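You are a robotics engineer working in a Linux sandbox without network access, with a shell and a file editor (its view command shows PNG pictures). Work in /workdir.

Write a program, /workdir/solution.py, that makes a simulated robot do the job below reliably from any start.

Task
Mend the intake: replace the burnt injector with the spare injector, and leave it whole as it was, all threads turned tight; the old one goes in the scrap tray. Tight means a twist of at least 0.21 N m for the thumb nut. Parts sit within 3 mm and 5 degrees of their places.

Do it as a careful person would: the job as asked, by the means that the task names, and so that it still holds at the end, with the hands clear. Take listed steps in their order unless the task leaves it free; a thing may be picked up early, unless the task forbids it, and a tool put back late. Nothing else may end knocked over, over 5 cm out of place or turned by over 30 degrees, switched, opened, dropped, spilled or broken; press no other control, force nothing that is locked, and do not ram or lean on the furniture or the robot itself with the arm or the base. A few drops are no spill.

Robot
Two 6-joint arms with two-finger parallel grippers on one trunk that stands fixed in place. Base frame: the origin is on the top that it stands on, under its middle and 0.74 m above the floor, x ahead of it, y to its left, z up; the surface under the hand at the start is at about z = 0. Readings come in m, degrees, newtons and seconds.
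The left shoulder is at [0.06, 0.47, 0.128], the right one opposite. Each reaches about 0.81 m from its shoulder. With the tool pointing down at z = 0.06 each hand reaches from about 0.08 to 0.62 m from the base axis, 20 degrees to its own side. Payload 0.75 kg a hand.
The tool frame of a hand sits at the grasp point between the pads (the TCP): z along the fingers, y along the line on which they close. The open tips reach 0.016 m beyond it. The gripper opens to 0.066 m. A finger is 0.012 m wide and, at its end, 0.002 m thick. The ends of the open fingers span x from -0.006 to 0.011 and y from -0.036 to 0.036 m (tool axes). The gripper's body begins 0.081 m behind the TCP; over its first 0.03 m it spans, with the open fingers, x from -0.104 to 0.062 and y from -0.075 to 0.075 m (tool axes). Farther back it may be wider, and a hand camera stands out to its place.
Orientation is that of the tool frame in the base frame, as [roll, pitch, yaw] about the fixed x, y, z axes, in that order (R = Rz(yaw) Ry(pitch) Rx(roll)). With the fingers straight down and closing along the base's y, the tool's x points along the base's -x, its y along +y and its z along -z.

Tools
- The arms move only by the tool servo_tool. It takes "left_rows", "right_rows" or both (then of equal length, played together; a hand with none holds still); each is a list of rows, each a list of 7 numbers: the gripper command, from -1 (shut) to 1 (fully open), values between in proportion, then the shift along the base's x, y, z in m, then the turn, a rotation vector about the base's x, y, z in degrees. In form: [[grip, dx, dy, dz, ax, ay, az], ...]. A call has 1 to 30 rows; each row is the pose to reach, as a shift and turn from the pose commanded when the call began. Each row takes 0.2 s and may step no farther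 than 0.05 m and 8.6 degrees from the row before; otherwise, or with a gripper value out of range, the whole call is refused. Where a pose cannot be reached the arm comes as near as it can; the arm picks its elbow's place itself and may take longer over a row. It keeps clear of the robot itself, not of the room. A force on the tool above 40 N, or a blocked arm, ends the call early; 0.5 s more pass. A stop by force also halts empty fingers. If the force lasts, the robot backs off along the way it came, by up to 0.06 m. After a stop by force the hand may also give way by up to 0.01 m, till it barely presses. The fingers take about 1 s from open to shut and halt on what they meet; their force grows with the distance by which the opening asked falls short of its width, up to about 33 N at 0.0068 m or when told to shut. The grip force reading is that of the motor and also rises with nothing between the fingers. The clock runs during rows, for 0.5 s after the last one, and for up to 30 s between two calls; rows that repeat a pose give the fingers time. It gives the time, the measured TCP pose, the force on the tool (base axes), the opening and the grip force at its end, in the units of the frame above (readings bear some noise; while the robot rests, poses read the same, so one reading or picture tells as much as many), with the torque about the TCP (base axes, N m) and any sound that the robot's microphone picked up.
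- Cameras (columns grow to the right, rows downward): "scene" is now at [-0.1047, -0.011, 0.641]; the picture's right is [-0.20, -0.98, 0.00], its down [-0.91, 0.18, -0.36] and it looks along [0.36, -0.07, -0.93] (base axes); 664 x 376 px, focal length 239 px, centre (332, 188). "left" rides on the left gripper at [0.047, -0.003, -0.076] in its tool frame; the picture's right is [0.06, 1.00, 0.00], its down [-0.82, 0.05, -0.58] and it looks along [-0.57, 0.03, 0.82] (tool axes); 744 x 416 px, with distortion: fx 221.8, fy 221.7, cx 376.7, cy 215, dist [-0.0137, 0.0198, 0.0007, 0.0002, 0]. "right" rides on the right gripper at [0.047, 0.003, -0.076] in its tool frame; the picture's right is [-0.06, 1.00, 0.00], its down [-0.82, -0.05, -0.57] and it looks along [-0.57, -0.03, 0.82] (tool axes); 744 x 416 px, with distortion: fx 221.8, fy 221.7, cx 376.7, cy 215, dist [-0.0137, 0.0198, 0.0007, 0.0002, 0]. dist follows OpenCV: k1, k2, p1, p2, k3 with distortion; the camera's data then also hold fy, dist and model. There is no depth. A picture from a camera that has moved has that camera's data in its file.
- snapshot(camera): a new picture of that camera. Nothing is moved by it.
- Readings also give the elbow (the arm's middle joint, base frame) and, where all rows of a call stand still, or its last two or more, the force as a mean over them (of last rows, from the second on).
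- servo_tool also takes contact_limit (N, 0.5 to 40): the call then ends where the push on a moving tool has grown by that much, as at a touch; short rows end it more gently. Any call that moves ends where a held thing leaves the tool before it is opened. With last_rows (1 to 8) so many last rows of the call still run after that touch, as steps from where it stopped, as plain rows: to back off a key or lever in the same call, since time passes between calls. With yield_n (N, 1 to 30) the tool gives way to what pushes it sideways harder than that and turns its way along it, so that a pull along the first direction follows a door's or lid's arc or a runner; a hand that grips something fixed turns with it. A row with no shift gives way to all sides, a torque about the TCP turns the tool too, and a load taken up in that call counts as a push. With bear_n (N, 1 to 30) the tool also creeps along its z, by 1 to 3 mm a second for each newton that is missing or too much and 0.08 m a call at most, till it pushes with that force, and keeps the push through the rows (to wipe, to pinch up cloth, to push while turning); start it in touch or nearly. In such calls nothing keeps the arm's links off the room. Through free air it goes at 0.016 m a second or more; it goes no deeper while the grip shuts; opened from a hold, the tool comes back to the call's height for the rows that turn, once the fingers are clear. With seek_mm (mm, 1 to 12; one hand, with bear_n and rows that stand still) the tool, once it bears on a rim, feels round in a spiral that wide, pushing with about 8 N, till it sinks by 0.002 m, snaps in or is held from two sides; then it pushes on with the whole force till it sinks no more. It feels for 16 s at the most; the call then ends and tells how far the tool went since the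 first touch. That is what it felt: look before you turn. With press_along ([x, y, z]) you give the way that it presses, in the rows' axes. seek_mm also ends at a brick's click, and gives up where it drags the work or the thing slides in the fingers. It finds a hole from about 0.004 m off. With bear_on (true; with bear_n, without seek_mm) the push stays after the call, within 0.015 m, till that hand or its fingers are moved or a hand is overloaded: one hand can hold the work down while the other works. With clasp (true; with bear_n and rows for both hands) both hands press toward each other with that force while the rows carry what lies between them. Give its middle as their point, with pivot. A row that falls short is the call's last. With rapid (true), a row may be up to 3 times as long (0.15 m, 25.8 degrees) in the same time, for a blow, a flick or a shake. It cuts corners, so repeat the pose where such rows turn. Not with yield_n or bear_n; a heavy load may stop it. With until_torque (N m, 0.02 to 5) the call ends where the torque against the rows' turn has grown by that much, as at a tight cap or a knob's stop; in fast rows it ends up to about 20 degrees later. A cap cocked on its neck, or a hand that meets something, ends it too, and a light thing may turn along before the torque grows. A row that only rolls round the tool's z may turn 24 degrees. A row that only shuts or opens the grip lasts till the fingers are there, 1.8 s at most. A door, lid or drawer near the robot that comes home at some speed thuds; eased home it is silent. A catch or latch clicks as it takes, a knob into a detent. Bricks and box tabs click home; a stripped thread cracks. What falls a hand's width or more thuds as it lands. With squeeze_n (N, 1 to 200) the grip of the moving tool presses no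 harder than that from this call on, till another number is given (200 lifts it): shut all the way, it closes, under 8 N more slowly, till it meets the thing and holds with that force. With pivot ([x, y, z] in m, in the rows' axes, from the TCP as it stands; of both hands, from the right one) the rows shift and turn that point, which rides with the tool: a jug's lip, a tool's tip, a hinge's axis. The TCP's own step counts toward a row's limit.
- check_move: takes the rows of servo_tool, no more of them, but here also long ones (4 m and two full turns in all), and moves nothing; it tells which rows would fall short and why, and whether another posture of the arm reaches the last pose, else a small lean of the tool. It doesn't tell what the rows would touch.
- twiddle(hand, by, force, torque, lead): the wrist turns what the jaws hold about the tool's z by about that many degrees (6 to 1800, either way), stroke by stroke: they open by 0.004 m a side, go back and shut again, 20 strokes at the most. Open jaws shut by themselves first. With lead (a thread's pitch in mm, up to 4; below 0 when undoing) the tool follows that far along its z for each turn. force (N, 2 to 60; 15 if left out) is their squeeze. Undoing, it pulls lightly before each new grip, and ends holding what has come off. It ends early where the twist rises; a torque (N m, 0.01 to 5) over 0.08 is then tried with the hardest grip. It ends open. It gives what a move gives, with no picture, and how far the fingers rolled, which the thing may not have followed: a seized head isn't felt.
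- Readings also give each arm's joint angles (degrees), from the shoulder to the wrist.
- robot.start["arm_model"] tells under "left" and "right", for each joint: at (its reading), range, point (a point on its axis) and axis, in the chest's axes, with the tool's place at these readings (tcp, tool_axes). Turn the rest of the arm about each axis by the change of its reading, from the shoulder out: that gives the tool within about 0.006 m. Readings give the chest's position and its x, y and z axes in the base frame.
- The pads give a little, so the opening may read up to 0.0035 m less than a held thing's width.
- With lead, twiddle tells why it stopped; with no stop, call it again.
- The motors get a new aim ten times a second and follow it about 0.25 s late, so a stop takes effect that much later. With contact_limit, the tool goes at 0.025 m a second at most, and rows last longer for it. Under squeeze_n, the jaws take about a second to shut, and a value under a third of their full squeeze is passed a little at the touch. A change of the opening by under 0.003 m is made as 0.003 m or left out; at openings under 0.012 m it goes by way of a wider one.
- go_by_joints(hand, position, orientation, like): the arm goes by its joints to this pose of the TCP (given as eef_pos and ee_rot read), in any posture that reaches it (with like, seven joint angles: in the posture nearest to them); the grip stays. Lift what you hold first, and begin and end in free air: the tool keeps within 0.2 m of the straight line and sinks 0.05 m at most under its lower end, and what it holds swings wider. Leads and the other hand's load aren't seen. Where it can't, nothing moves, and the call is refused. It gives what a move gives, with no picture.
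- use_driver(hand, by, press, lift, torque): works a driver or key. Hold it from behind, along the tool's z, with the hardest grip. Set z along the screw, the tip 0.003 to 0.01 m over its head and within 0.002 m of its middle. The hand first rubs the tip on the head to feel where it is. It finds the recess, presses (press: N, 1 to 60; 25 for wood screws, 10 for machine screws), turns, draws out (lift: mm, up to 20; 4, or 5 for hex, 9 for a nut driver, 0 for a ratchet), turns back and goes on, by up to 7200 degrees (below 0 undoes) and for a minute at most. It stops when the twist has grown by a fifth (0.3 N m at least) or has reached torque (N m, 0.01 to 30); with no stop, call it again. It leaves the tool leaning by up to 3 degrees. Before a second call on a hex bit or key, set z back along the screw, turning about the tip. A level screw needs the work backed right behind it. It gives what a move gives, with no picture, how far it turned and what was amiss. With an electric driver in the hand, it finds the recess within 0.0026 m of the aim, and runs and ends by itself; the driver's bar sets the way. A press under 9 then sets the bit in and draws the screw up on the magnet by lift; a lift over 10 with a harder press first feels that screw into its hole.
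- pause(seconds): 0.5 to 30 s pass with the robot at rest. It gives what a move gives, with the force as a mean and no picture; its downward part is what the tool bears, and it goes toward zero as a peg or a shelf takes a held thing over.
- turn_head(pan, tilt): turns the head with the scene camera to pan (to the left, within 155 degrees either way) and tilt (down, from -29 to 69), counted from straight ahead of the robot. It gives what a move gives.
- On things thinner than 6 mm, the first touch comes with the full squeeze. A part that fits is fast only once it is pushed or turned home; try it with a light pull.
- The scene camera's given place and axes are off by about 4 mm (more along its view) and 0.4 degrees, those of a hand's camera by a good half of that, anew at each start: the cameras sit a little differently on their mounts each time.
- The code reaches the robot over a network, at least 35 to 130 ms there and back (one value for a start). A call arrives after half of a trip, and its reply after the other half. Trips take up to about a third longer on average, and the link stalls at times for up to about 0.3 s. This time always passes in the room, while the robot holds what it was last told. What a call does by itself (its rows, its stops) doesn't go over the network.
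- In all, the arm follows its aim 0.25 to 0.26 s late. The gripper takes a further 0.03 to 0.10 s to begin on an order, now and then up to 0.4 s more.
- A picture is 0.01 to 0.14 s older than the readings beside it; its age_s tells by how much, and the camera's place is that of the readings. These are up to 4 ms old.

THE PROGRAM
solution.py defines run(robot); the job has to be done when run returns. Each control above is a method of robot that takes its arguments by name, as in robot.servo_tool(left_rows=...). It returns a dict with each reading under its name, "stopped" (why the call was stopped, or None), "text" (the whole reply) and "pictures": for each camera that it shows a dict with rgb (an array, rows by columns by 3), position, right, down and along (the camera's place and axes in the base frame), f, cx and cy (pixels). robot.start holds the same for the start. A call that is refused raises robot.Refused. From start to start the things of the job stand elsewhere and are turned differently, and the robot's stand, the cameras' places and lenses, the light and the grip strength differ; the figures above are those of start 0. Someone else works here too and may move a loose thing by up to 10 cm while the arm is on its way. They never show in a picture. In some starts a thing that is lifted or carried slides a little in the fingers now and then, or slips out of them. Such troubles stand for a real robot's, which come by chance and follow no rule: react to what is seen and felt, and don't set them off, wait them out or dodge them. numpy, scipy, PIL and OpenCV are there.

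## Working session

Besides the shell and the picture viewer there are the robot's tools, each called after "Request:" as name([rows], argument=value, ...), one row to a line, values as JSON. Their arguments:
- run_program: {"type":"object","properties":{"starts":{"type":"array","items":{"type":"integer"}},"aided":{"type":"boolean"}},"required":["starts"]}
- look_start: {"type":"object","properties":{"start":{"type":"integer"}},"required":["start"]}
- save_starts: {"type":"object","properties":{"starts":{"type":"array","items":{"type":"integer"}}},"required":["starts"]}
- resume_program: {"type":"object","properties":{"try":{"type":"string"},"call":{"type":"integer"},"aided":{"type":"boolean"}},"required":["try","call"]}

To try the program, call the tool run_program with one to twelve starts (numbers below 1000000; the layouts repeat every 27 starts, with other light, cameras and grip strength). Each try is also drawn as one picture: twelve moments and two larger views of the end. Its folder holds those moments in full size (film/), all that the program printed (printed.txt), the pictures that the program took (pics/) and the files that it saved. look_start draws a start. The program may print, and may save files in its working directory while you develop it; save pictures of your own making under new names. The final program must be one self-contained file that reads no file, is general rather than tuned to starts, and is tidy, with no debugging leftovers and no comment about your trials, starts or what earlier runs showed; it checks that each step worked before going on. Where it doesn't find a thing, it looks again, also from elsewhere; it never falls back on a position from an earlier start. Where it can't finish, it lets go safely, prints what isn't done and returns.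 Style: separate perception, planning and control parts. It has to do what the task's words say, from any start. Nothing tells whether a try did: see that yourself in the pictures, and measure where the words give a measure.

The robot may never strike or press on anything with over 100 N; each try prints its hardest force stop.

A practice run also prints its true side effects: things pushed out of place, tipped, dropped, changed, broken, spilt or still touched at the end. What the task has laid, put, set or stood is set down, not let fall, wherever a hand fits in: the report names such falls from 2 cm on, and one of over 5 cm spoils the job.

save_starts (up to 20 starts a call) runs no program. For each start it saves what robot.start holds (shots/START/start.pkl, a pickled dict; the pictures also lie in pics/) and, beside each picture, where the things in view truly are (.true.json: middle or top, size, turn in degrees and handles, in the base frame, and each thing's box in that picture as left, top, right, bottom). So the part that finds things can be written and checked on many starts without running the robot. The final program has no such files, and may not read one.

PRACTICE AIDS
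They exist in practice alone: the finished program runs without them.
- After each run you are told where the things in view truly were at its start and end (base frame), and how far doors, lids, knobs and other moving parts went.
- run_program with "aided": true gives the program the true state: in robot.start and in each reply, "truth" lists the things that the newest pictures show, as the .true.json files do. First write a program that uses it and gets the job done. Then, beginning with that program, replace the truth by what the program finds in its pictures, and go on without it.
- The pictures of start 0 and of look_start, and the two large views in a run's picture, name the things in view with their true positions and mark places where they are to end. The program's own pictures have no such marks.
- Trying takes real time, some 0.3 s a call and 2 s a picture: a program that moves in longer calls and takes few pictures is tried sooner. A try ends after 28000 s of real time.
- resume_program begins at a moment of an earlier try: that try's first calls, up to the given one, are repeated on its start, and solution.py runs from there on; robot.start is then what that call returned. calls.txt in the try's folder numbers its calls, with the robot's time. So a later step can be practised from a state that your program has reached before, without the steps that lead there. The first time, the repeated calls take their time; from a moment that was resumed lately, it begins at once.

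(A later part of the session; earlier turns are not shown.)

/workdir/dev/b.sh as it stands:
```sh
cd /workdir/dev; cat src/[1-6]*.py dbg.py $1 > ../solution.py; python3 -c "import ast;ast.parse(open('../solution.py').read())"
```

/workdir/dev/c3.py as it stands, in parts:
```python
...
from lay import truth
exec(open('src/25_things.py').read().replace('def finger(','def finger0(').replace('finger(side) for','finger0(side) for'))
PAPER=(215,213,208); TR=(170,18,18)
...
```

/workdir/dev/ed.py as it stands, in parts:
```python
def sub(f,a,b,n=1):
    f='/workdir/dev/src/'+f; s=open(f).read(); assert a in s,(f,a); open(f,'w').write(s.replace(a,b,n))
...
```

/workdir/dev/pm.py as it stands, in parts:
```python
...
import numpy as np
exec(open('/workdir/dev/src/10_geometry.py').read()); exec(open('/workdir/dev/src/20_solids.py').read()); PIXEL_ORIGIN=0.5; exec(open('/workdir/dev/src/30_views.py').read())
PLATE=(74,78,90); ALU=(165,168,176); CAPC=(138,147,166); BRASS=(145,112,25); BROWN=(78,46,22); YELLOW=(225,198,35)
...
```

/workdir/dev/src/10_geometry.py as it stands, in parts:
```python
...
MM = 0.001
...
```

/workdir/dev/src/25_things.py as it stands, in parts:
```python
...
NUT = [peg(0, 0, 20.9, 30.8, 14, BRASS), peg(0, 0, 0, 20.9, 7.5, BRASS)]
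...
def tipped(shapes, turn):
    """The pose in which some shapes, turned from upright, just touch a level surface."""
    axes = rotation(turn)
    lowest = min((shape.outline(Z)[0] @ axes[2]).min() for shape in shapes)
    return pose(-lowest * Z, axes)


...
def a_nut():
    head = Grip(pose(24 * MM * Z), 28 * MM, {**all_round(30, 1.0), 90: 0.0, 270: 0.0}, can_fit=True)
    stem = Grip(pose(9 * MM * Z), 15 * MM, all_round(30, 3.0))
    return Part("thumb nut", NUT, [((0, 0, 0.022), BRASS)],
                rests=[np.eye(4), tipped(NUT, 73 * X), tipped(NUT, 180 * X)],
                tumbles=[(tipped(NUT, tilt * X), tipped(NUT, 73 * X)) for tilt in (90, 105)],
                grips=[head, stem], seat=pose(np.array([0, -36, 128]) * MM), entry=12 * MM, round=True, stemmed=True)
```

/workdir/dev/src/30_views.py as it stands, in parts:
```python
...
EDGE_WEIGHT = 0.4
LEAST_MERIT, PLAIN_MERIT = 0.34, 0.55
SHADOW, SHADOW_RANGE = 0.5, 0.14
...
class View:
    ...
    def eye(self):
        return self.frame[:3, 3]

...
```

```bash
cd /workdir/dev && cat src/60_control.py
```

```text
# ======================================================================================
# Control, part 1: one arm with its hand and camera
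# ======================================================================================

class Setback(Exception):
    """A step went wrong in a way that can be made good."""


class Slip(Setback):
    """A held part has left the fingers."""


class DeadEnd(Exception):
    """The job can't go on."""


class Drive:
    """Tracks the pose that an arm is commanded to, and how far its joints lag behind that.

    A joint comes to rest short of its command by a sag, plus a dead band against its last
    direction. A Kalman filter learns both, and any error in the commanded pose, from free moves.
    """

    BAND = np.array([0.27, 0.55, 0.5, 0.25, 0.25, 0.35])
    SAG = np.array([0.1, 0.4, 0.5, 0.3, 0.3, 0.15])

    def __init__(self, linkage, joints):
        self.linkage, self.joints = linkage, joints
        self.sag, self.band = np.zeros(6), self.BAND.copy()
        self.covariance = np.diag(np.r_[np.zeros(6), self.SAG, 0.35 * self.BAND] ** 2)
        self.aim, self.exact = None, False
        self.restart(linkage.forward(joints)[0], exact=False)

    def restart(self, aim, exact):
        """Begin anew from a commanded pose that is known exactly, or roughly."""
        self.aim, self.exact = aim, exact
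        self.covariance[:6, :] = self.covariance[:, :6] = 0
        self.covariance[:6, :6] = np.diag(np.array([4.0, 4.0, 5.0, 1.0, 1.0, 0.6]) * (0.02 if exact else 1)) ** 2

    def aimed_joints(self, joints):
        shift, turn = difference(self.aim, self.linkage.forward(joints)[0])
        solved = self.linkage.solve(self.aim)
        if not in_reach(solved):
            return joints + np.linalg.lstsq(self.linkage.jacobian(joints), np.r_[shift, turn], rcond=1e-4)[0]
        return joints + wrap(solved - joints)

    def strain(self, joints):
        return self.aimed_joints(joints) - joints - self.sag

    def learn(self, joints, direction):
        """Take in where the joints came to rest; direction is -1 to 1, and 0 where one stood still."""
        kept = np.exp(-0.002 - norm((joints - self.joints)[1:5]) / 90.0)
        fade = np.r_[np.ones(6), np.full(6, kept), np.ones(6)]
        self.joints, self.sag = joints, self.sag * kept
        growth = np.r_[np.full(3, 0.02), np.full(3, 0.002), np.sqrt(1 - kept ** 2) * self.SAG,
                       (0.02 + 0.2 * np.sqrt(1 - kept ** 2)) * self.BAND]
        self.covariance = self.covariance * np.outer(fade, fade) + np.diag(growth ** 2)
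        to_base = np.eye(6) * MM
        to_base[3:, 3:] = self.aim[:3, :3]
        slopes = np.hstack([-np.linalg.solve(self.linkage.jacobian(joints), to_base), np.eye(6), np.diag(direction)])
        surprise = self.strain(joints) - direction * self.band
        noise = np.diag((0.1 + (1 - np.abs(direction)) * self.band) ** 2)
        if surprise @ np.linalg.solve(slopes @ self.covariance @ slopes.T + noise, surprise) > 60:
            self.covariance[:6, :6] += np.diag([8.0, 8.0, 8.0, 1.5, 1.5, 1.5]) ** 2
        gain = self.covariance @ slopes.T @ np.linalg.inv(slopes @ self.covariance @ slopes.T + noise)
        change = gain @ surprise
        self.covariance -= gain @ slopes @ self.covariance
        self.aim = pose(self.aim[:3, 3] + change[:3] * MM, self.aim[:3, :3] @ rotation(change[3:6]))
        self.sag += change[6:12]
        self.band = np.clip(self.band + change[12:], 0.2 * self.BAND, 3.5 * self.BAND)


class Arm:
    """Moves one arm to true poses, works its fingers, and takes pictures with its camera."""

    def __init__(self, robot, hand):
        self.robot, self.hand, self.reading = robot, hand, robot.start
        self.linkage = Linkage(robot.start["arm_model"][hand], np.array(robot.start["chest position"]))
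        self.estimate = HandEstimate(self.linkage)
        self.drive = Drive(self.linkage, self.joints)
        self.grip = 1.0
        self.load, self.width = None, 0.0

    def read(self, name):
        return np.array(self.reading[f"{self.hand}_{name}"], float)

    @property
    def read_pose(self):
        return pose(self.read("eef_pos"), Rotation.from_euler("xyz", self.read("ee_rot"), degrees=True).as_matrix())

    @property
    def joints(self):
        coarse = self.read("joint angles")[MOVING_JOINTS]
        solved = self.linkage.solve(self.read_pose)
        return solved if np.abs(solved - coarse).max() < 0.4 else coarse

    @property
    def tool(self):
        return self.estimate.tool(self.joints)

    @property
    def opening(self):
        return float(self.read("opening"))

    def picture(self):
        view = View(self.robot.snapshot(camera=self.hand)["pictures"][self.hand])
        if self.estimate.mount is None:
            self.estimate.measure_mount(view, self.read_pose, self.opening)
        self.estimate.age(self.joints)
        self.estimate.place(view, self.opening, self.load)
        return view

    def anchor(self):
        """Give the robot the believed command outright, so that it is known exactly."""
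        aim = self.drive.aim
        angles = Rotation.from_matrix(aim[:3, :3]).as_euler("xyz", degrees=True)
        try:
            self.reading = self.robot.go_by_joints(hand=self.hand, position=aim[:3, 3].tolist(),
                                                   orientation=angles.tolist(), like=self.read("joint angles").tolist())
        except self.robot.Refused:
            return
        self.drive.restart(aim, exact=True)

    def send(self, aims, **options):
        """Play commanded poses as the rows of one call; True if it ended at the torque asked for."""
        rows = [[self.grip, *np.concatenate(difference(aim, self.drive.aim)).tolist()] for aim in aims]
        self.reading = self.robot.servo_tool(**{f"{self.hand}_rows": rows}, **options)
        self.drive.aim, stopped = aims[-1], self.reading["stopped"] or ""
        if not stopped and "out of reach" in self.reading["text"]:
            stopped = "the arm fell short"
        if stopped:
            self.drive.restart(self.read_pose, exact=False)
        if self.load and ("left the tool" in stopped or self.opening < self.width - 6 * MM):
            self.load = None
            raise Slip("the part slipped out of the fingers")
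        if stopped and not ("until_torque" in options and "torque grew" in stopped):
            raise Setback(stopped)
        return bool(stopped)

    def command(self, aims, step=0.03, roll=22.5, **options):
        """Command joint angles in turn, with as many rows between them as the limits ask for."""
        rows, last = [], self.drive.aimed_joints(self.joints)
        for aim in aims:
            rolling = np.abs(aim - last)[:5].max() < 1e-6
            for count in itertools.count(1):
                poses = [self.linkage.forward(joints)[0] for joints in np.linspace(last, aim, count + 1)]
                if np.abs(aim - last).max() / count < 24 and all(
                        norm(shift) < step and norm(turn) < (roll if rolling else 7.5)
                        for shift, turn in map(difference, poses[1:], poses)):
                    break
            rows, last = rows + poses[1:], aim
        while rows:
            turned = np.cumsum([norm(turn) for _, turn in map(difference, rows, [self.drive.aim, *rows])])
            count = min(30, int(np.sum(turned < 175)))
            if self.send(rows[:count], **options):
                return True
            rows = rows[count:]
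        return False

    def follow(self, path, step=0.03, free=True):
        """Go through joint readings, each joint aimed past its goal by its sag and dead band."""
        drive, before, last, aims = self.drive, self.joints, self.joints, []
        direction = np.clip(drive.strain(last) / drive.band, -1, 1)
        run = np.zeros(6)
        for joints in path:
            change = joints - last
            direction = np.clip(direction + change / 0.04, -1, 1)
            run = np.where(change * run > 0, run + change, change)
            aims.append(joints + drive.sag + direction * drive.band)
            last = joints
        self.command(aims, step)
        if free:
            moved = (np.abs(self.joints - before) > 0.12) | (np.abs(run) > 0.12)
            drive.learn(self.joints, np.where(moved & (np.abs(direction) == 1), direction, 0.0))

    def line(self, goal, step=0.008, free=True):
        """Move the tool straight to a pose."""
        start = self.tool
        shift, turn = difference(goal, start)
        count = int(np.ceil(max(norm(shift) / step, norm(turn) / 6.0, 1)))
        path = self.estimate.joints_for(np.array([between(start, goal, (k + 1) / count) for k in range(count)]))
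        if not in_reach(path) or np.abs(path - self.joints).max() > 100:
            raise Setback("the way is out of reach")
        self.follow(path, max(1.6 * step, 0.015), free)

    def settle(self, goal, within=0.9 * MM, tries=3):
        """Correct the tool's pose until it is close to the goal."""
        for _ in range(tries):
            shift, turn = difference(goal, self.tool)
            if norm(shift * [1, 1, 0.5]) < within and norm(turn) < 0.7:
                return
            self.line(goal)

    def press_down(self, goal, beyond, step=3 * MM):
        """Sink toward a pose in small steps until something holds the tool up; False if nothing did."""
        for height in np.arange(self.tool[2, 3] - goal[2, 3] - step, -beyond - 2 * step, -step):
            self.line(shifted(goal, height * Z), free=False)
            if self.tool[2, 3] - goal[2, 3] - height > 3 * MM:
                return True
        return False

    def ease(self):
        """Stop pressing, and stay."""
        self.line(shifted(self.tool, 0.2 * MM * Z), free=False)

    def roll(self, spin, pace=22.5, **options):
        """Turn the last joint alone to an angle; True if it ended at the torque asked for."""
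        return self.command([np.r_[self.drive.aimed_joints(self.joints)[:5], spin]], roll=pace, **options)

    def open(self, opening):
        self.load, self.grip = None, float(np.clip(2 * opening / FULL_OPENING - 1, -1, 1))
        self.send([self.drive.aim])

    def shut(self, width, squeeze=200):
        """Pinch something; False if what lies between the fingers hasn't that width."""
        self.width, self.grip = width, -1.0
        self.send([self.drive.aim], squeeze_n=squeeze)
        return -4 * MM < self.opening - width < 1.5 * MM
```

```bash
cd /workdir/dev && cat src/65_job.py
```

```text
# ======================================================================================
# Control, part 2: getting about and looking
# ======================================================================================

class Explorer:
    """Takes one arm at a time through free air, and keeps the scene up to date with pictures."""

    HEAD_TILT = 69

    def __init__(self, robot):
        self.robot = robot
        self.arms = {hand: Arm(robot, hand) for hand in ("left", "right")}
        self.scene = Scene([arm.linkage.shoulder for arm in self.arms.values()])
        self.planner = Planner(self.scene, {hand: arm.estimate for hand, arm in self.arms.items()},
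                               lambda: {hand: arm.joints for hand, arm in self.arms.items()})
        self.arm = None

    def travel(self, joints):
        arm = self.arm
        if not arm.drive.exact:
            arm.anchor()
        path = route(arm.estimate, arm.joints, joints, arm.opening, self.scene.solids(), arm.load)
        if path is None:
            raise Setback("there is no free way")
        arm.follow(path)

    def travel_to(self, tool):
        joints = self.arm.estimate.joints_for(tool)
        if not in_reach(joints):
            raise Setback("the place is out of reach")
        self.travel(joints)

    def withdraw(self, way):
        """Draw the hand back along its fingers, as far as the arm can."""
        for share in (1.0, 0.7, 0.4):
            if in_reach(self.arm.estimate.joints_for(backed(self.arm.tool, share * way))):
                return self.arm.line(backed(self.arm.tool, share * way))

    def stow(self):
        if self.arm:
            self.travel(home())
            self.arm = None

    def use(self, hand):
        """Put a hand to work; the first time, it takes its bearings from the intake."""
        if self.arm is not self.arms[hand]:
            self.stow()
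            self.arm = self.arms[hand]
        if self.scene.intake.frame is not None and not self.arm.estimate.calibrated:
            self.arm.estimate.centre = self.scene.intake.frame[:3, 3]
            lookouts = self.planner.lookouts(self.arm.estimate.centre + 0.12 * Z, 0.13, [hand])
            for _, joints in itertools.islice(lookouts, 4):
                self.travel(joints)
                self.look()
                if self.arm.estimate.calibrated:
                    break

    def look(self, need_intake=False):
        """A picture from the hand, used first to correct the hand's pose and that of its load."""
        arm, view = self.arm, self.arm.picture()
        landmarks, others = self.scene.landmarks()
        if not (landmarks and arm.estimate.observe(view, landmarks, others)) and need_intake:
            raise Setback("the intake doesn't show")
        arm.estimate.place(view, arm.opening, arm.load)
        if arm.load:
            self.scene.track_in_hand(view, arm.tool, arm.load)
        return view

    def overview(self, pan):
        self.robot.turn_head(pan=pan, tilt=self.HEAD_TILT)
        return View(self.robot.snapshot(camera="scene")["pictures"]["scene"])

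    def close_views(self, place, distance, count):
        """Pictures of a place from a hand, from up to so many sides."""
        hands = [self.arm.hand] if self.arm and self.arm.load else self.arms
        sides = []
        for hand, joints in self.planner.lookouts(place, distance, hands, self.arm and self.arm.load):
            side = self.arms[hand].estimate.tool(joints)[:3, 0]
            if all(angle_between(side, other) > 80 for other in sides):
                sides.append(side)
                self.use(hand)
                if not self.arm.load and self.arm.grip < 1:
                    self.arm.open(FULL_OPENING)
                self.travel(joints)
                yield self.look()
                if len(sides) == count:
                    return

    def search_views(self, place):
        """Pictures in which something that was lost near a place may show, the nearest first."""
        if self.arm:
            yield self.look()
            yield self.overview(0)
            yield from self.close_views(place * [1, 1, 0], 0.2, 2)
            if not self.arm.load:
                self.stow()
                yield from map(self.overview, (0, 40, -40))
        for radius, count in ((0.12, 4), (0.27, 8)):
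            for angle in np.arange(count) * 360 / count:
                around = place * [1, 1, 0] + radius * about_z(angle)[:, 0]
                if self.scene.bench.depth(around) > 0:
                    yield from self.close_views(around, 0.26, 1)

    def inspect(self, part):
        """Find a part again from close by, and from other sides too unless it shows plainly."""
        best = 0.0
        for view in self.close_views(part.body.middle, 0.09, 3):
            best = max(best, self.scene.find(view, part, best))
            if best > PLAIN_MERIT:
                break
        part.inspected = best > 0
        return part.inspected

    def make_sure_of(self, thing):
        """Look for a thing until its pose is known well enough to work with."""
        def known():
            return thing.frame is not None and (thing not in self.scene.parts or thing.inspected or self.inspect(thing))

        if known():
            return
        self.scene.lose(thing)
        for view in self.search_views(thing.last_place):
            if self.scene.find(view, thing) and known():
                return
            thing.frame = None
        raise DeadEnd(f"the {thing.name} is nowhere to be seen")

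    def survey(self):
        """Clear the view, and find the things of the job."""
        scene = self.scene
        for arm in self.arms.values():
            arm.follow([np.r_[arm.joints[0], home()[1:5], arm.joints[5]], home()])
        merits, views = dict.fromkeys([scene.tray, scene.intake, scene.leaflet, scene.spare], 0.0), []
        for pan in (0, 45, -45, 120, -120):
            views.append(self.overview(pan))
            scene.map_bench(views[-1])
            for thing, merit in merits.items():
                if scene.bench and merit < PLAIN_MERIT:
                    merits[thing] = max(merit, scene.find(views[-1], thing, merit))
                    if thing is scene.intake and merits[thing]:
                        scene.assume_assembled()
            if min(merits.values()) >= PLAIN_MERIT:
                break
        if scene.bench is None:
            raise DeadEnd("the bench is nowhere to be seen")
        if scene.intake.frame is None:
            self.make_sure_of(scene.intake)
            scene.assume_assembled()
        for thing in (scene.tray, scene.spare):
            if thing.frame is None:
                scene.lose(thing, near=scene.intake.frame[:3, 3])
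                self.make_sure_of(thing)
        self.make_sure_of(scene.spare)
        scene.map_free_places(views[0])


# ======================================================================================
# Control, part 3: the work of the hands
# ======================================================================================

ATTEMPTS = 10
GAP = 5 * MM
NUDGES = np.array([[0, 0, 0], [0, 0, 0], [1, 0, 0], [-1, 0, 0], [0, 1, 0], [0, -1, 0]]) * 1.5 * MM
SEATING_TORQUE, TIGHT_TORQUE = 0.15, 0.33


class Mechanic(Explorer):
    """Takes parts, sets them down or fits them, and turns the nut."""

    def __init__(self, robot):
        super().__init__(robot)
        self.grasp = None

    def persist(self, step, what):
        """Repeat a step until it reports that its work is done."""
        for _ in range(ATTEMPTS):
            try:
                if step():
                    return
            except Setback as setback:
                print(f"Setback while trying to {what}: {setback}.")
        raise DeadEnd(f"could not {what}")

    @property
    def holding(self):
        return self.arm is not None and self.arm.load is not None

    @contextmanager
    def handling(self, part, tool=None):
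        """Work on a part at a pose. After a setback an empty hand comes clear, and the part counts as lost."""
        try:
            yield
        except Setback as setback:
            if tool is not None and not isinstance(setback, Slip):
                self.planner.avoid(self.arm.hand, tool)
            if not self.holding:
                self.scene.lose(part, self.arm.tool[:3, 3])
                self.arm.open(max(self.arm.opening, self.arm.width + FINGER_ROOM))
                self.withdraw(0.04)
            raise

    def approach(self, part, tool_for):
        """Bring the open fingers round a part, watching it all the way."""
        for way, shift in ((HOVER, 5 * MM), (HOVER / 2, 2 * MM), (0.0, 1 * MM)):
            if way < HOVER:
                self.arm.line(backed(tool_for(), way))
            view = self.look()
            there = self.scene.check_seat(view, part) is not None if part.seated else self.scene.track(view, part, shift)
            if not there:
                raise Setback(f"the {part.name} isn't where it was")
            self.arm.settle(backed(tool_for(), way), 2 * MM if way else 1 * MM)

    def lift(self, part, grasp):
        """Raise a pinched part clear of where it was."""
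        self.grasp, self.arm.load = grasp, Body(part.shapes, inverse(grasp.frame))
        self.scene.lose(part)
        self.arm.line(shifted(self.arm.tool, (part.entry + LIFT) * Z), step=0.005, free=False)

    def pick(self, part, contact):
        grasp, part.frame = contact.grasp, contact.spot.frame
        self.use(grasp.hand)
        self.arm.open(contact.opening)
        with self.handling(part, part.frame @ grasp.frame):
            self.travel_to(backed(part.frame @ grasp.frame, HOVER))
            self.approach(part, lambda: part.frame @ grasp.frame)
            in_hand = inverse(self.arm.tool) @ part.frame
            if not self.arm.shut(grasp.width):
                raise Setback(f"the fingers missed the {part.name}")
            centred = shifted(in_hand, (inverse(grasp.frame)[1, 3] - in_hand[1, 3]) * Y)
            self.lift(part, replace(grasp, frame=inverse(centred)))

    def over(self, spot, height):
        """The tool's pose that has its load so high over a spot."""
        return shifted(spot.frame, height * Z) @ inverse(self.arm.load.frame)

    def sink(self, spot):
        """Lower the load until it bears on a spot, searching a little if it catches on a rim."""
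        arm = self.arm
        for nudge in NUDGES if spot.entry else NUDGES[:1]:
            arm.line(self.over(spot, spot.entry + GAP))
            self.watch(spot)
            if not self.planner.has_room(arm.hand, self.over(spot, 0.0), arm.opening):
                break
            arm.settle(shifted(self.over(spot, spot.entry + GAP), nudge))
            borne = arm.press_down(shifted(self.over(spot, 0.0), nudge), 3 * MM if spot.entry else 8 * MM)
            short = arm.tool[2, 3] - self.over(spot, 0.0)[2, 3]
            if short < (3.5 * MM if spot.entry else 8 * MM) and (borne or spot.entry):
                return arm.ease()
        arm.line(self.over(spot, spot.entry + LIFT))
        raise Setback("the part won't go down")

    def watch(self, spot):
        """Look at a spot from over it; the tray may have been moved."""
        view = self.look(need_intake=spot.on is self.scene.intake)
        if spot.on is self.scene.tray and not self.scene.track(view, spot.on, 8 * MM):
            self.scene.lose(spot.on)
            raise Setback("the tray isn't where it was")

    def put(self, part, contact):
        """Set the held part down, then see where it is."""
        arm, scene, spot = self.arm, self.scene, contact.spot
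        with self.handling(part, self.over(spot, 0.0)):
            self.travel_to(self.over(spot, spot.entry + LIFT))
            self.watch(spot)
            self.sink(spot)
            part.frame, part.inspected = spot.frame if spot.entry else arm.tool @ arm.load.frame, True
            arm.open(contact.opening)
            self.withdraw(0.04)
        if spot.tumbles_to is not None:
            return scene.lose(part)
        view = self.look()
        if not (scene.check_seat(view, part) is not None if spot.is_seat else scene.track(view, part)):
            scene.lose(part)
        if spot.is_seat and not part.seated:
            self.planner.avoid(arm.hand, spot.frame @ contact.grasp.frame)

    def bring(self, part, goals, arrived, what):
        """Move a part until it is seen to have arrived, by way of stops where one move can't do it."""
        def step():
            self.make_sure_of(self.scene.tray)
            if not self.holding:
                self.make_sure_of(part)
                if arrived():
                    return True
                contact = self.planner.take(part, goals())
                if contact is None:
                    part.inspected = False
                    raise Setback(f"no hand can take the {part.name}")
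                self.pick(part, contact)
            held = replace(self.grasp, frame=inverse(self.arm.load.frame))
            contact = (self.planner.leave(part, goals(), held)
                       or self.planner.leave(part, self.planner.stops(part), held))
            if contact is None:
                raise DeadEnd(f"there is no place for the {part.name}")
            self.put(part, contact)
            return False

        self.persist(step, what)

    def park(self, part):
        self.bring(part, lambda: self.planner.parking_spots(part), lambda: part.body.middle[2] < 0.055,
                   f"set the {part.name} aside")

    def scrap(self, part):
        self.bring(part, self.planner.tray_spots, lambda: self.scene.in_tray(part), f"put the {part.name} in the tray")

    def install(self, part):
        self.bring(part, lambda: self.planner.seat_spots(part), lambda: part.seated, f"fit the {part.name}")

    def come_to_nut(self, undoing):
        """Bring a hand round the nut; returns the angles of its last joint where strokes begin and end."""
        nut, strokes = self.scene.nut, self.planner.strokes()
        if strokes is None:
            raise DeadEnd("no hand can turn the thumb nut")
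        begin, end = (strokes.tight_end, strokes.loose_end) if undoing else (strokes.loose_end, strokes.tight_end)
        self.use(strokes.hand)
        self.arm.open(nut.grips[0].width + FINGER_ROOM)
        self.travel_to(backed(self.planner.nut_tool(strokes.hand, begin), HOVER))
        with self.handling(nut):
            self.approach(nut, lambda: self.planner.nut_tool(strokes.hand, begin))
        return begin, end

    def regrip_nut(self, spin, squeeze):
        """Let go of the nut, wind the wrist back, and pinch the nut again on its axis."""
        arm, width = self.arm, self.scene.nut.grips[0].width
        if arm.grip < 0:
            arm.open(width + FINGER_ROOM)
        if not arm.drive.exact:
            arm.anchor()
        if abs(arm.joints[5] - spin) > 5:
            arm.line(backed(self.planner.nut_tool(arm.hand, arm.joints[5]), 6 * MM))
            arm.roll(spin)
            self.look()
        arm.settle(self.planner.nut_tool(arm.hand, spin), tries=2)
        if not arm.shut(width, squeeze):
            raise Setback("the fingers missed the thumb nut")

    def turn_nut(self, spin, **options):
        """One stroke, with the nut's height kept track of; True if it ended at the torque asked for."""
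        nut, before = self.scene.nut, self.arm.joints[5]
        ended = self.arm.roll(spin, **options)
        undone = self.arm.linkage.side * (before - self.arm.joints[5]) / 360
        rise = np.clip(self.nut_rise() + undone * THREAD_PITCH, 0, THREAD_LENGTH)
        nut.frame = shifted(self.scene.seat_of(nut), rise * Z)
        return ended

    def nut_rise(self):
        return self.scene.nut.frame[2, 3] - self.scene.seat_of(self.scene.nut)[2, 3]

    def nut_is_free(self):
        """Pull lightly on the pinched nut, and tell whether it comes along."""
        start = self.arm.tool
        self.arm.line(shifted(start, 4 * MM * Z), free=False)
        if self.arm.tool[2, 3] - start[2, 3] > 1.8 * MM:
            return True
        self.arm.line(shifted(self.arm.tool, -0.5 * MM * Z), free=False)
        return False

    def unscrew(self):
        """Turn the nut until it is off its thread, and lift it."""
        nut = self.scene.nut

        def step():
            if self.holding:
                return True
            self.make_sure_of(nut)
            if not self.scene.on_stud():
                return True
            begin, end = self.come_to_nut(undoing=True)
            with self.handling(nut):
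                for _ in range(int(360 * (THREAD_LENGTH / THREAD_PITCH + 4) / abs(end - begin))):
                    self.regrip_nut(begin, 200)
                    self.turn_nut(end)
                    if self.nut_rise() > THREAD_LENGTH - 1.5 * THREAD_PITCH and self.nut_is_free():
                        self.lift(nut, Grasp(self.arm.hand, pose(NUT_HOLD * Z, DOWN), self.arm.width))
                        return True
                raise Setback("the thumb nut stays on")

        self.persist(step, "undo the thumb nut")

    def start_thread(self, begin, end):
        """Turn the nut under light pressure until its thread holds it."""
        for _ in range(4):
            self.regrip_nut(begin, 20)
            self.arm.line(shifted(self.arm.tool, -2 * MM * Z), free=False)
            height = self.scene.nut.frame
            if self.turn_nut(end, until_torque=SEATING_TORQUE) or not self.nut_is_free():
                return
            self.scene.nut.frame = height
            self.arm.press_down(self.planner.nut_tool(self.arm.hand, self.arm.joints[5]), 2 * MM)
            self.arm.ease()
        raise Setback("the thread doesn't catch")

    def screw_down(self):
        """Fit the nut, run it down and turn it tight."""
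        nut = self.scene.nut

        def step():
            self.make_sure_of(nut)
            if not self.scene.on_stud():
                self.install(nut)
            begin, end = self.come_to_nut(undoing=False)
            with self.handling(nut):
                self.start_thread(begin, end)
                for _ in range(int(360 * (THREAD_LENGTH / THREAD_PITCH + 4) / abs(end - begin))):
                    self.regrip_nut(begin, 20)
                    if self.turn_nut(end, until_torque=SEATING_TORQUE):
                        break
                tight = self.tighten(begin, end)
                self.arm.open(nut.grips[0].width + FINGER_ROOM)
                self.withdraw(0.04)
            return self.scene.check_seat(self.look(), nut) and tight and self.nut_rise() < 2.5 * MM

        self.persist(step, "turn the thumb nut tight")

    def tighten(self, begin, end):
        """Turn the nut slowly until the twist is well over what is asked; True if that was felt."""
        middle = (begin + end) / 2
        for squeeze in (26, 200):
            self.regrip_nut(middle, squeeze)
            if self.turn_nut(middle + np.clip(end - middle, -60, 60), pace=1.5, until_torque=TIGHT_TORQUE):
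                return True
        return False

    def fit_spare_and_cap(self):
        """Fit the spare and the cap over it; if that turns the spare, the cap comes off again."""
        scene = self.scene

        def step():
            if not scene.spare.seated:
                self.park(scene.cap)
                self.install(scene.spare)
            self.install(scene.cap)
            return scene.check_twist(self.look(), scene.spare)

        self.persist(step, "fit the spare injector and the fuel cap")

    def leave(self):
        """Set down what is held, and take the hands away."""
        if self.holding:
            part = next(part for part in self.scene.parts if part.shapes is self.arm.load.shapes)
            self.park(part)
        self.stow()


def run(robot):
    mechanic = Mechanic(robot)
    scene = mechanic.scene
    steps = [("find the intake, the spare injector and the tray", mechanic.survey),
             ("undo the thumb nut", mechanic.unscrew),
             ("set the thumb nut aside", lambda: mechanic.park(scene.nut)),
             ("take the fuel cap off", lambda: mechanic.park(scene.cap)),
             ("put the burnt injector in the tray", lambda: mechanic.scrap(scene.burnt)),
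             ("fit the spare injector and the fuel cap", mechanic.fit_spare_and_cap),
             ("turn the thumb nut on tight", mechanic.screw_down)]
    try:
        while steps:
            steps[0][1]()
            steps.pop(0)
        print("The intake is mended.")
    except (DeadEnd, Setback, robot.Refused) as trouble:
        print(f"Stopped: {trouble}. Not done: {'; '.join(name for name, _ in steps)}.")
    try:
        mechanic.leave()
    except (DeadEnd, Setback, robot.Refused) as trouble:
        print(f"The hands could not be taken clear: {trouble}.")
```

```bash
cd /workdir/dev && cat dbg.py mis.py rep.py ed.py lib.py td.py tp.py tfa.sh
```

```text
# ---- development harness (not part of the final program)
import pickle, time, functools, traceback
np.set_printoptions(suppress=True, linewidth=220, precision=1)
LOG = []; STATE = dict(t0=time.process_time(), m=None, truth={}, n=0, t=0.)
import builtins
_F = []
def _f():
    if not _F: _F.append(open('dbg.txt', 'w'))
    return _F[0]
def P(*a): builtins.print('[%3d %4.0f]' % (STATE['n'], STATE['t']), *a, file=_f(), flush=True)
def print(*a): builtins.print('[%d]' % STATE['n'], str(a[0])[:110]); P(*a)
def tr(name):
    t = STATE['truth'].get(name)
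    return '' if t is None else 'TRUE %s y%s t%s' % (np.array(t.get('centre', t.get('top'))) * 1000, t['yaw'], t.get('tilt'))
def fr(f): return 'None' if f is None else '%s y%.1f t%.1f' % (f[:3, 3] * 1000, heading(f[:, 0]), angle_between(f[:3, 2], Z))
def hook(cls, name):
    def deco(fn):
        old = getattr(cls, name); setattr(cls, name, lambda self, *a, **k: fn(old, self, *a, **k))
    return deco
LAST = []
_fit = fit
def fit(*a, **k):
    m = _fit(*a, **k); LAST.append(m); return m
def shares():
    s = ' '.join('%.2f/%d' % (m.share, m.count) for m in LAST); LAST.clear(); return s
def keep(view, tag):
    m = STATE['m']; sc = m.scene
    LOG.append(dict(tag='%d %s' % (STATE['n'], tag), rgb=view.rgb, frame=view.frame, focal=view.focal, centre=view.centre, lens=view.lens,
                    things={t.name: t.frame for t in [sc.intake, sc.tray, sc.leaflet, *sc.parts]}, truth=dict(STATE['truth']),
                    tool=m.arm and m.arm.tool, opening=m.arm and m.arm.opening, load=m.arm and m.arm.load and m.arm.load.frame))
@hook(HandEstimate, 'observe')
def _(old, self, view, *a):
    LAST.clear(); before = self.tool(self.joints); r = old(self, view, *a); s, t = difference(self.tool(self.joints), before)
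    P('  look#%d' % len(LOG), shares(), r, s * 1000, t); return r
@hook(Explorer, 'look')
def _(old, self, *a, **k):
    v = old(self, *a, **k); keep(v, self.arm.hand); return v
@hook(Explorer, 'overview')
def _(old, self, pan):
    v = old(self, pan); keep(v, 'head%d' % pan); return v
@hook(Scene, 'find')
def _(old, self, view, thing, *a):
    LAST.clear(); r = old(self, view, thing, *a); P('  find#%d' % (len(LOG) - 1), thing.name, round(r, 2), fr(thing.frame), shares(), tr(thing.name.replace('scrap tray', 'intake scrap'))); return r
@hook(Scene, 'track')
def _(old, self, view, thing, *a):
    n = len(LAST); r = old(self, view, thing, *a); P('  track', thing.name, r, fr(thing.frame), ' '.join('%.2f/%d' % (m.share, m.count) for m in LAST[n:]), tr(thing.name)); return r
@hook(Scene, 'track_in_hand')
def _(old, self, view, tool, load):
    LAST.clear(); b = load.frame; r = old(self, view, tool, load); s, t = difference(load.frame, b)
    name = next(p.name for p in self.parts if p.shapes is load.shapes)
    P('  inhand', r, shares(), s * 1000, t, fr(tool @ load.frame), tr(name)); return r
@hook(Planner, 'take')
def _(old, self, part, goals):
    t0 = time.process_time(); c = old(self, part, goals); g = c and c.grasp; T = c and c.spot.frame @ g.frame
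    P('TRANSFER', part.name, g and (g.hand, 'lean %.0f' % lean(T), 'yaw %.0f' % heading(-T[:, 0]), round(g.width, 4), round(c.opening - g.width, 4), round(g.cost, 1)), '%.1fs' % (time.process_time() - t0)); return c
@hook(Planner, 'leave')
def _(old, self, part, goals, held):
    t0 = time.process_time(); c = old(self, part, goals, held); s = c and c.spot
    P('SPOT', s and fr(s.frame), s and 'lean %.0f' % lean(s.frame @ held.frame), '' if s in goals else 'STOPOVER', 'TUMBLE' if s and s.tumbles_to is not None else '', '%.1fs' % (time.process_time() - t0)); return c
@hook(Planner, 'strokes')
def _(old, self):
    s = old(self); P('STROKES', s); return s
@hook(Arm, 'press_down')
def _(old, self, goal, *a):
    e0 = difference(self.tool, goal)[0] * 1000; r = old(self, goal, *a); P('  press', r, 'from', e0, 'to', difference(self.tool, goal)[0] * 1000, 'F', self.read('wrist_force')); return r
@hook(Arm, 'settle')
def _(old, self, goal, *a, **k):
    STATE['errs'] = [difference(self.tool, goal)[0] * 1000]; STATE['goal'] = goal; r = old(self, goal, *a, **k); P('  settle', *STATE['errs']); STATE['goal'] = None; return r
@hook(Arm, 'line')
def _(old, self, *a, **k):
    r = old(self, *a, **k)
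    if STATE.get('goal') is not None: STATE['errs'].append(difference(self.tool, STATE['goal'])[0] * 1000)
    return r
@hook(Arm, 'shut')
def _(old, self, *a):
    r = old(self, *a); P('  shut', r, round(self.opening * 1000, 1), self.read('finger_force'), self.tool[:3, 3] * 1000); return r
@hook(Mechanic, 'turn_nut')
def _(old, self, *a, **k):
    r = old(self, *a, **k); P('  turn', r, 'j7 %.0f rise %.1f' % (self.arm.joints[5], self.nut_rise() * 1000), 'F', self.arm.read('wrist_force'), 'Tz', self.arm.read('torque')[2], tr('thumb nut')); return r
@hook(Mechanic, 'nut_is_free')
def _(old, self):
    r = old(self); P('  free', r); return r
@hook(Mechanic, '__init__')
def _(old, self, robot):
    old(self, robot); STATE['m'] = self
class Spy:
    def __init__(self, robot): self._r = robot; self.start = robot.start; self.Refused = robot.Refused
    def __getattr__(self, name):
        f = getattr(self._r, name)
        def call(**k):
            if MISCHIEF: k = MISCHIEF(self, name, k) or k
            r = f(**k); STATE['n'] += 1; STATE['t'] = r.get('time_s', STATE['t'])
            for t in r.get('truth', []): STATE['truth'][t['name']] = t
            if r.get('stopped'): P('  STOP', r['stopped'][:90])
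            extra = [l for l in r.get('text', '').split('\n') if 'sound' in l or 'heard' in l or 'short' in l]
            if extra: P('  TEXT', extra)
            return r
        return call
MISCHIEF = None
_run = run
def run(robot):
    try: _run(Spy(robot))
    except Exception: builtins.print(traceback.format_exc()[-700:]); P(traceback.format_exc())
    finally:
        pickle.dump(LOG, open('log.pkl', 'wb')); P('cpu %.0f s, looks %d' % (time.process_time() - STATE['t0'], len(LOG)))

import random as _r, os as _os
_rng = _r.Random(_os.urandom(8))
MIS = dict(part=_rng.choice(MIS_PARTS), carry=_rng.choice([1, 2]), phase=_rng.choice(['lift', 'travel', 'over']), done=False, n=0, last=None, calls=0)
if 'injector' in MIS['part']: MIS['carry'] = 1
def MISCHIEF(spy, name, k):
    m = STATE['m']
    if MIS['done'] or name != 'servo_tool' or not (m and m.arm and m.arm.load): return
    if next(p.name for p in m.scene.parts if p.shapes is m.arm.load.shapes) != MIS['part']: return
    if m.arm.load is not MIS['last']: MIS['last'] = m.arm.load; MIS['n'] += 1; MIS['calls'] = 0
    MIS['calls'] += 1
    if MIS['n'] != MIS['carry'] or MIS['calls'] != dict(lift=1, travel=2, over=3)[MIS['phase']]: return
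    MIS['done'] = True; key = m.arm.hand + '_rows'; rows = k[key]
    cut = 0 if MIS['phase'] == 'over' else _rng.randrange(len(rows) // 3, len(rows))
    print('DROP %s carry %d %s row %d/%d' % (MIS['part'], MIS['carry'], MIS['phase'], cut, len(rows)))
    new = rows[:cut + 1] + [[0.5] + rows[cut][1:]] * 3 + [[-1.0] + rows[cut][1:]] * 2
    spy._r.servo_tool(**{key: new[-30:]}) if len(new) <= 30 else None
    base = np.array(rows[cut][1:]); Rb = rotation(base[3:])
    return {key: [[-1.0, *(np.array(r[1:4]) - base[:3]).tolist(), *rotation_vector(rotation(r[4:]) @ Rb.T).tolist()] for r in rows[cut:]]} if len(new) <= 30 else None
import sys,glob,re
for r in sys.argv[1:]:
  for d in sorted(glob.glob('/workdir/runs/%s*'%r.zfill(3))):
    print('==',d.split('/')[-1]); T=open(d+'/dbg.txt').read().split('\n'); pr=[]
    for l in T:
        if re.search(r'Setback|Stopped|could not|Traceback|Error|File |TEXT',l) or ('STOP' in l and 'torque grew' not in l) or ('TRANSFER' in l and not re.search("'lean [0-2]'",l)) or 'DROP' in l: print('  ',l.rstrip()[:150])
        m=re.search(r'press (\w+) from \[(.*?)\] to \[(.*?)\]',l)
        if m: pr.append('%.0f>%.0f'%(float(m.group(2).split()[2]),float(m.group(3).split()[2])))
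    turns=[l for l in T if '  turn ' in l][-2:]
    print('   press',' '.join(pr),'| tight',[re.sub(r'.*turn (\w+) j7 (\S+).*Tz (\S+) .*y(\S+) t.*',r'\1 j\2 T\3 y\4',l) for l in turns],T[-2][11:])
def sub(f,a,b,n=1):
    f='/workdir/dev/src/'+f; s=open(f).read(); assert a in s,(f,a); open(f,'w').write(s.replace(a,b,n))
def cut(f,a,b,new):
    f='/workdir/dev/src/'+f; s=open(f).read(); i=s.index(a); j=s.index(b,i) if b else len(s); open(f,'w').write(s[:i]+new+s[j:])
import glob,pickle,sys,numpy as np,cv2
exec(''.join(open(f).read() for f in sorted(glob.glob('/workdir/dev/src/[1-6]*.py'))))
np.set_printoptions(suppress=True, linewidth=220, precision=2)
def load(run):
    return pickle.load(open(glob.glob('/workdir/runs/%s_*'%str(run).zfill(3))[0]+'/log.pkl','rb'))
def restore(l):
    v=View.__new__(View); v.rgb=l['rgb']; v.frame=l['frame']; v.focal=l['focal']; v.centre=l['centre']; v.lens=l['lens']
    v.size=np.array(v.rgb.shape[1::-1]); v._blurred={}; v.own=[]
    sc=Scene([np.array([.06,.47,.128]),np.array([.06,-.47,.128])])
    for t in [sc.intake,sc.tray,sc.leaflet,*sc.parts]: t.frame=l['things'][t.name]
    if 'head' not in l['tag']: v.own=finger_bodies(l['tool'],l['opening'])
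    return v,sc
def overlay(v,bodies,others,crop,scale=6):
    im=cv2.resize(v.rgb[crop[1]:crop[3],crop[0]:crop[2]],None,fx=scale,fy=scale,interpolation=cv2.INTER_CUBIC)
    e=v.edges(bodies,others); px=v.project(e.points); w,tr=v.offsets(e,px,2.0)
    for p,ww,t in zip(px,w,tr):
        q=((p-crop[:2]+0.5)*scale).astype(int); cv2.circle(im,tuple(map(int,q)),2,(0,255,0) if t*np.exp(-.5*(ww/.8)**2)>.5 else (255,0,255),-1)
    return im
from mont import mont
def planner_at(run,i):
    d='/workdir/runs/'+run; L=pickle.load(open(d+'/log.pkl','rb')); v,sc=restore(L[i])
    st=pickle.load(open('/workdir/shots/%d/start.pkl'%(int(run.split('start')[1])%27),'rb'))
    hands={h:HandEstimate(Linkage(st['arm_model'][h],np.array(st['chest position']))) for h in ('left','right')}
    v0,s0=restore(L[0]); sc.map_bench(v0); keep=[p.frame for p in sc.parts]
    for p in sc.parts[:3]: p.frame=sc.seat_of(p)
    sc.spare.frame=L[3]['things']['spare injector']; sc.map_free_places(v0)
    for p,f in zip(sc.parts,keep): p.frame=f
    return Planner(sc,hands),sc,L
def why(pl,g,frame,solids):
    hand=pl.hands[g.hand]; tool=frame@g.frame
    if lean(tool)>pl.MOST_LEAN: return 'lean'
    out=[]
    for place in (tool,backed(tool,HOVER),shifted(tool,.04*Z)):
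        j=reach(hand,place)
        if j is None: return 'reach %s'%(hand.joints_for(place),)
        cs=[clearance(hand,j,g.width+FINGER_ROOM,[])]+[clearance(hand,j,g.width+FINGER_ROOM,[b]) for b in solids]
        out.append('%d:%.1f'%(np.argmin(cs),min(cs)*1000))
    return out

from tp import *
name=sys.argv[1]; rng=np.random.default_rng(int(sys.argv[2]))
for n in range(int(sys.argv[3])):
    i=int(rng.integers(27)); m=setup(i); sc,pl=m.scene,m.planner; part=getattr(sc,name)
    sc.nut.frame=sc.intake.frame@REST_HOLES[0]; sc.burnt.frame=sc.tray.frame@pose((0,0,.004))
    if name=='spare': sc.cap.frame=pl.parking_spots(sc.cap)[0].frame
    else: sc.spare.frame=sc.seat_of(sc.spare)
    sc.lose(part)
    while True:
        place=sc.intake.frame[:3,3]+np.r_[rng.normal(size=2)*.13,0]; k=int(rng.integers(len(part.rests)))
        f=upright(place+sc.ground(place)*Z,rng.uniform(0,360))@part.rests[k]; pts=apply(f,skin(part.shapes,.005))
        if sc.bench.depth(place)>0.02 and min(b.distance(pts).min() for b in sc.solids())>-.001 and sc.ground(place)<.013: break
    part.frame=f; print(i,'rest',k,fr(f),'room %.0f'%(1000*min(b.distance(pts[pts[:,2]>f[2,3]+.001] if (pts[:,2]>f[2,3]+.001).any() else pts).min() for b in sc.solids())))
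    move(m,part,lambda:pl.seat_spots(part),{})
import sys,pickle,time,glob,os
for f in sorted(glob.glob('/workdir/dev/src/[1-6]*.py')): exec(open(f).read())
from lay import truth
np.set_printoptions(suppress=True,precision=2,linewidth=200)
def fr(f): return 'None' if f is None else '%s y%.0f t%.0f' % (np.round(f[:3, 3] * 1000), heading(f[:, 0]), angle_between(f[:3, 2], Z))
class R: pass
def setup(i):
    r=R(); r.start=pickle.load(open(f'/workdir/shots/{i}/start.pkl','rb')); t=truth(i); m=Mechanic(r); sc=m.scene; v=View(r.start['pictures']['scene'])
    sc.map_bench(v)
    n=t['thumb nut']; sc.intake.frame=upright([*n['centre'][:2],0],n['yaw']+90)@pose((0,.036,0)); T=t['intake scrap']; L=t.get('injector change leaflet'); S=t['spare injector']
    sc.assume_assembled(); sc.tray.frame=upright([*T['top'][:2],0],T['yaw'])
    if L: sc.leaflet.frame=upright([*L['centre'][:2],0],L['yaw'])
    else: sc.find(v,sc.leaflet)
    if S['tilt']>45: sc.find(v,sc.spare)
    else: sc.spare.frame=upright([*S['centre'][:2],S['centre'][2]-.034],S['yaw']+90)@pose((.007,0,0))
    sc.map_free_places(v); return m
def move(m,part,spots,state,quiet=False):
    pl,sc=m.planner,m.scene; out=[]; pl.postures=lambda:{h:state['q'] if state.get('hand')==h else home() for h in pl.hands}
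    for k in range(5):
        t0=time.time(); c=pl.take(part,spots()); t1=time.time()
        if c is None: out.append('    %s IMPOSSIBLE at %s %.1fs'%(part.name,fr(part.frame),t1-t0)); break
        g=c.grasp; part.frame=c.spot.frame
        hand=pl.hands[g.hand]; q0=state['q'] if state.get('hand')==g.hand else home()
        q1=hand.joints_for(backed(part.frame@g.frame,HOVER)); r1=route(hand,q0,q1,c.opening,sc.solids(),None)
        q2=hand.joints_for(shifted(part.frame@g.frame,(part.entry+LIFT)*Z)); l0=lean(part.frame@g.frame); y0=heading(-(part.frame@g.frame)[:,0])
        state.update(hand=g.hand,q=q2); sc.lose(part); load=Body(part.shapes,inverse(g.frame)); goals=spots(); t2=time.time(); s=pl.leave(part,goals,g).spot; stop=s not in goals; t3=time.time()
        q3=hand.joints_for(shifted(s.frame@g.frame,(s.entry+LIFT)*Z)); r2=route(hand,q2,q3,g.width,sc.solids(),load)
        top=lambda r:'NOROUTE' if r is None else '%d/%.0f'%(len(r),1000*max(hand.tool(q)[2,3] for q in r))
        out.append('    %-15s %-5s w%.0f+%.0f lean %2.0f yaw %4.0f -> %s lean %2.0f %s%s routes %s %s %.1f+%.1f+%.1fs'%(part.name,g.hand,g.width*1000,(c.opening-g.width)*1000,l0,y0,fr(s.frame),lean(s.frame@g.frame),'STOP' if stop else '','' if s.tumbles_to is None else ' TUMBLE',top(r1),top(r2),t1-t0,t3-t2,t2-t1+time.time()-t3))
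        part.frame=s.outcome.frame; state.update(hand=g.hand,q=hand.joints_for(backed(s.frame@g.frame,.04)))
        if not stop: break
    else: out.append('    ENDLESS')
    print('\n'.join(out),flush=True)
if __name__=='__main__':
  for i in map(int,sys.argv[1:]):
    m=setup(i); sc,pl=m.scene,m.planner; s=pl.strokes(); print(i,fr(sc.intake.frame),s,len(sc.free_places)); st={}; st.update(hand=s.hand,q=pl.hands[s.hand].joints_for(pl.nut_tool(s.hand,s.loose_end)))
    move(m,sc.nut,lambda:pl.parking_spots(sc.nut),st); move(m,sc.cap,lambda:pl.parking_spots(sc.cap),st); move(m,sc.burnt,pl.tray_spots,st)
    for p in (sc.spare,sc.cap,sc.nut): move(m,p,lambda:pl.seat_spots(p),st)
export OMP_NUM_THREADS=1 OPENBLAS_NUM_THREADS=1; (python3 tf.py $(seq 0 17) > /tmp/a.txt 2>&1 &  python3 tf.py $(seq 18 27) 30 32 33 37 40 50 51 77 104 > /tmp/b.txt 2>&1; wait); cat /tmp/a.txt /tmp/b.txt
```

```bash
cd /workdir/dev && cp -r src src_old6 && cat > /tmp/e.py <<'EOF'
import sys; sys.path.insert(0,'/workdir/dev')
from ed import *
sub('25_things.py','''                rests=[np.eye(4), tipped(NUT, 73 * X), tipped(NUT, 180 * X)],
                tumbles=[(tipped(NUT, tilt * X), tipped(NUT, 73 * X)) for tilt in (90, 105)],
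''','''                rests=[np.eye(4), *(tipped(NUT, tilt * X) for tilt in (73, 90, 180))],
                tumbles=[(tipped(NUT, 105 * X), tipped(NUT, 90 * X))],
''')
sub('65_job.py','''            if short < (3.5 * MM if spot.entry else 8 * MM) and (borne or spot.entry):
''','''            if -5 * MM < short < 3.5 * MM if spot.entry else borne and short < 8 * MM:
''')
sub('30_views.py','0.34, 0.55','0.34, 0.6')
EOF
python3 /tmp/e.py; grep -h "find#" ../runs/027*/dbg.txt ../runs/026*/dbg.txt | awk '{print}' | sed 's/.*find#//' | awk '{k=$2; for(i=3;i<=NF;i++){ if($i ~ /^[0-9.]+$/){print k, $i; break}}}' | sort | awk '{a[$1]=a[$1]" "$2} END{for(k in a) print k":"a[k]}'
```

```text
scrap: 0.8 0.8 0.8 0.81 0.81 0.82 0.85 0.91 0.92 0.94 0.94 0.97 107.7 161.5 176.5 213.2 219.9 247.5 25.4 250.2 324.9 50.7 55.8 76.
fuel: 0.0 0.0 0.0 0.0 0.4 0.41 0.62 0.65 0.67 0.69 0.69 0.69 0.7 0.71 0.74 0.75 0.76 0.78 0.83 156.7
thumb: 0.0 0.41 0.52 0.52 0.56 0.57 0.57 0.57 0.59 0.64 0.68 0.68 0.72 0.72 0.76 0.8 0.81 0.81 0.84 0.88 13.3 450.2 451. 457. 461. 461.4
leaflet: 0.66 0.73 0.74 0.76 0.77 0.84 0.87 0.9 0.93 0.94 0.95 0.99 107.1 123.5 154.2 156.7 198.4 2.3 27.2 281.4 76.9
spare: 0.0 0.0 0.0 0.34 0.35 0.43 0.45 0.6 0.63 0.65 0.7 0.7 0.71 0.71 0.71 0.72 0.72 0.72 0.72 0.72 0.74 0.74 0.75 0.75 0.76 0.77 0.78 0.79 0.79 0.8 1.4 10. 111. 13.1 13.1 140.8 140.8 140.8 141.1 144.6 144.6 144.6 144.8 153. 155.3 156.7 17. 2.1 229. 230.8 33.4 33.6 340.9 341.1 39. 39. 87.7 87.7 87.7 87.9 87.9 87.9 88.4
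intake: 0. 0.56 0.56 0.57 0.58 0.59 0.63 0.64 0.64 0.66 0.67 0.67 0.69 105. 380.2 47.5 49.3 49.5 52.3 59.1 93.6 98.4
```

```bash
cd /workdir/dev && (echo "MIS_PARTS=['burnt injector','spare injector']"; cat mis.py) > /tmp/x.py; sh b.sh /tmp/x.py
```

```text
(no output)
```

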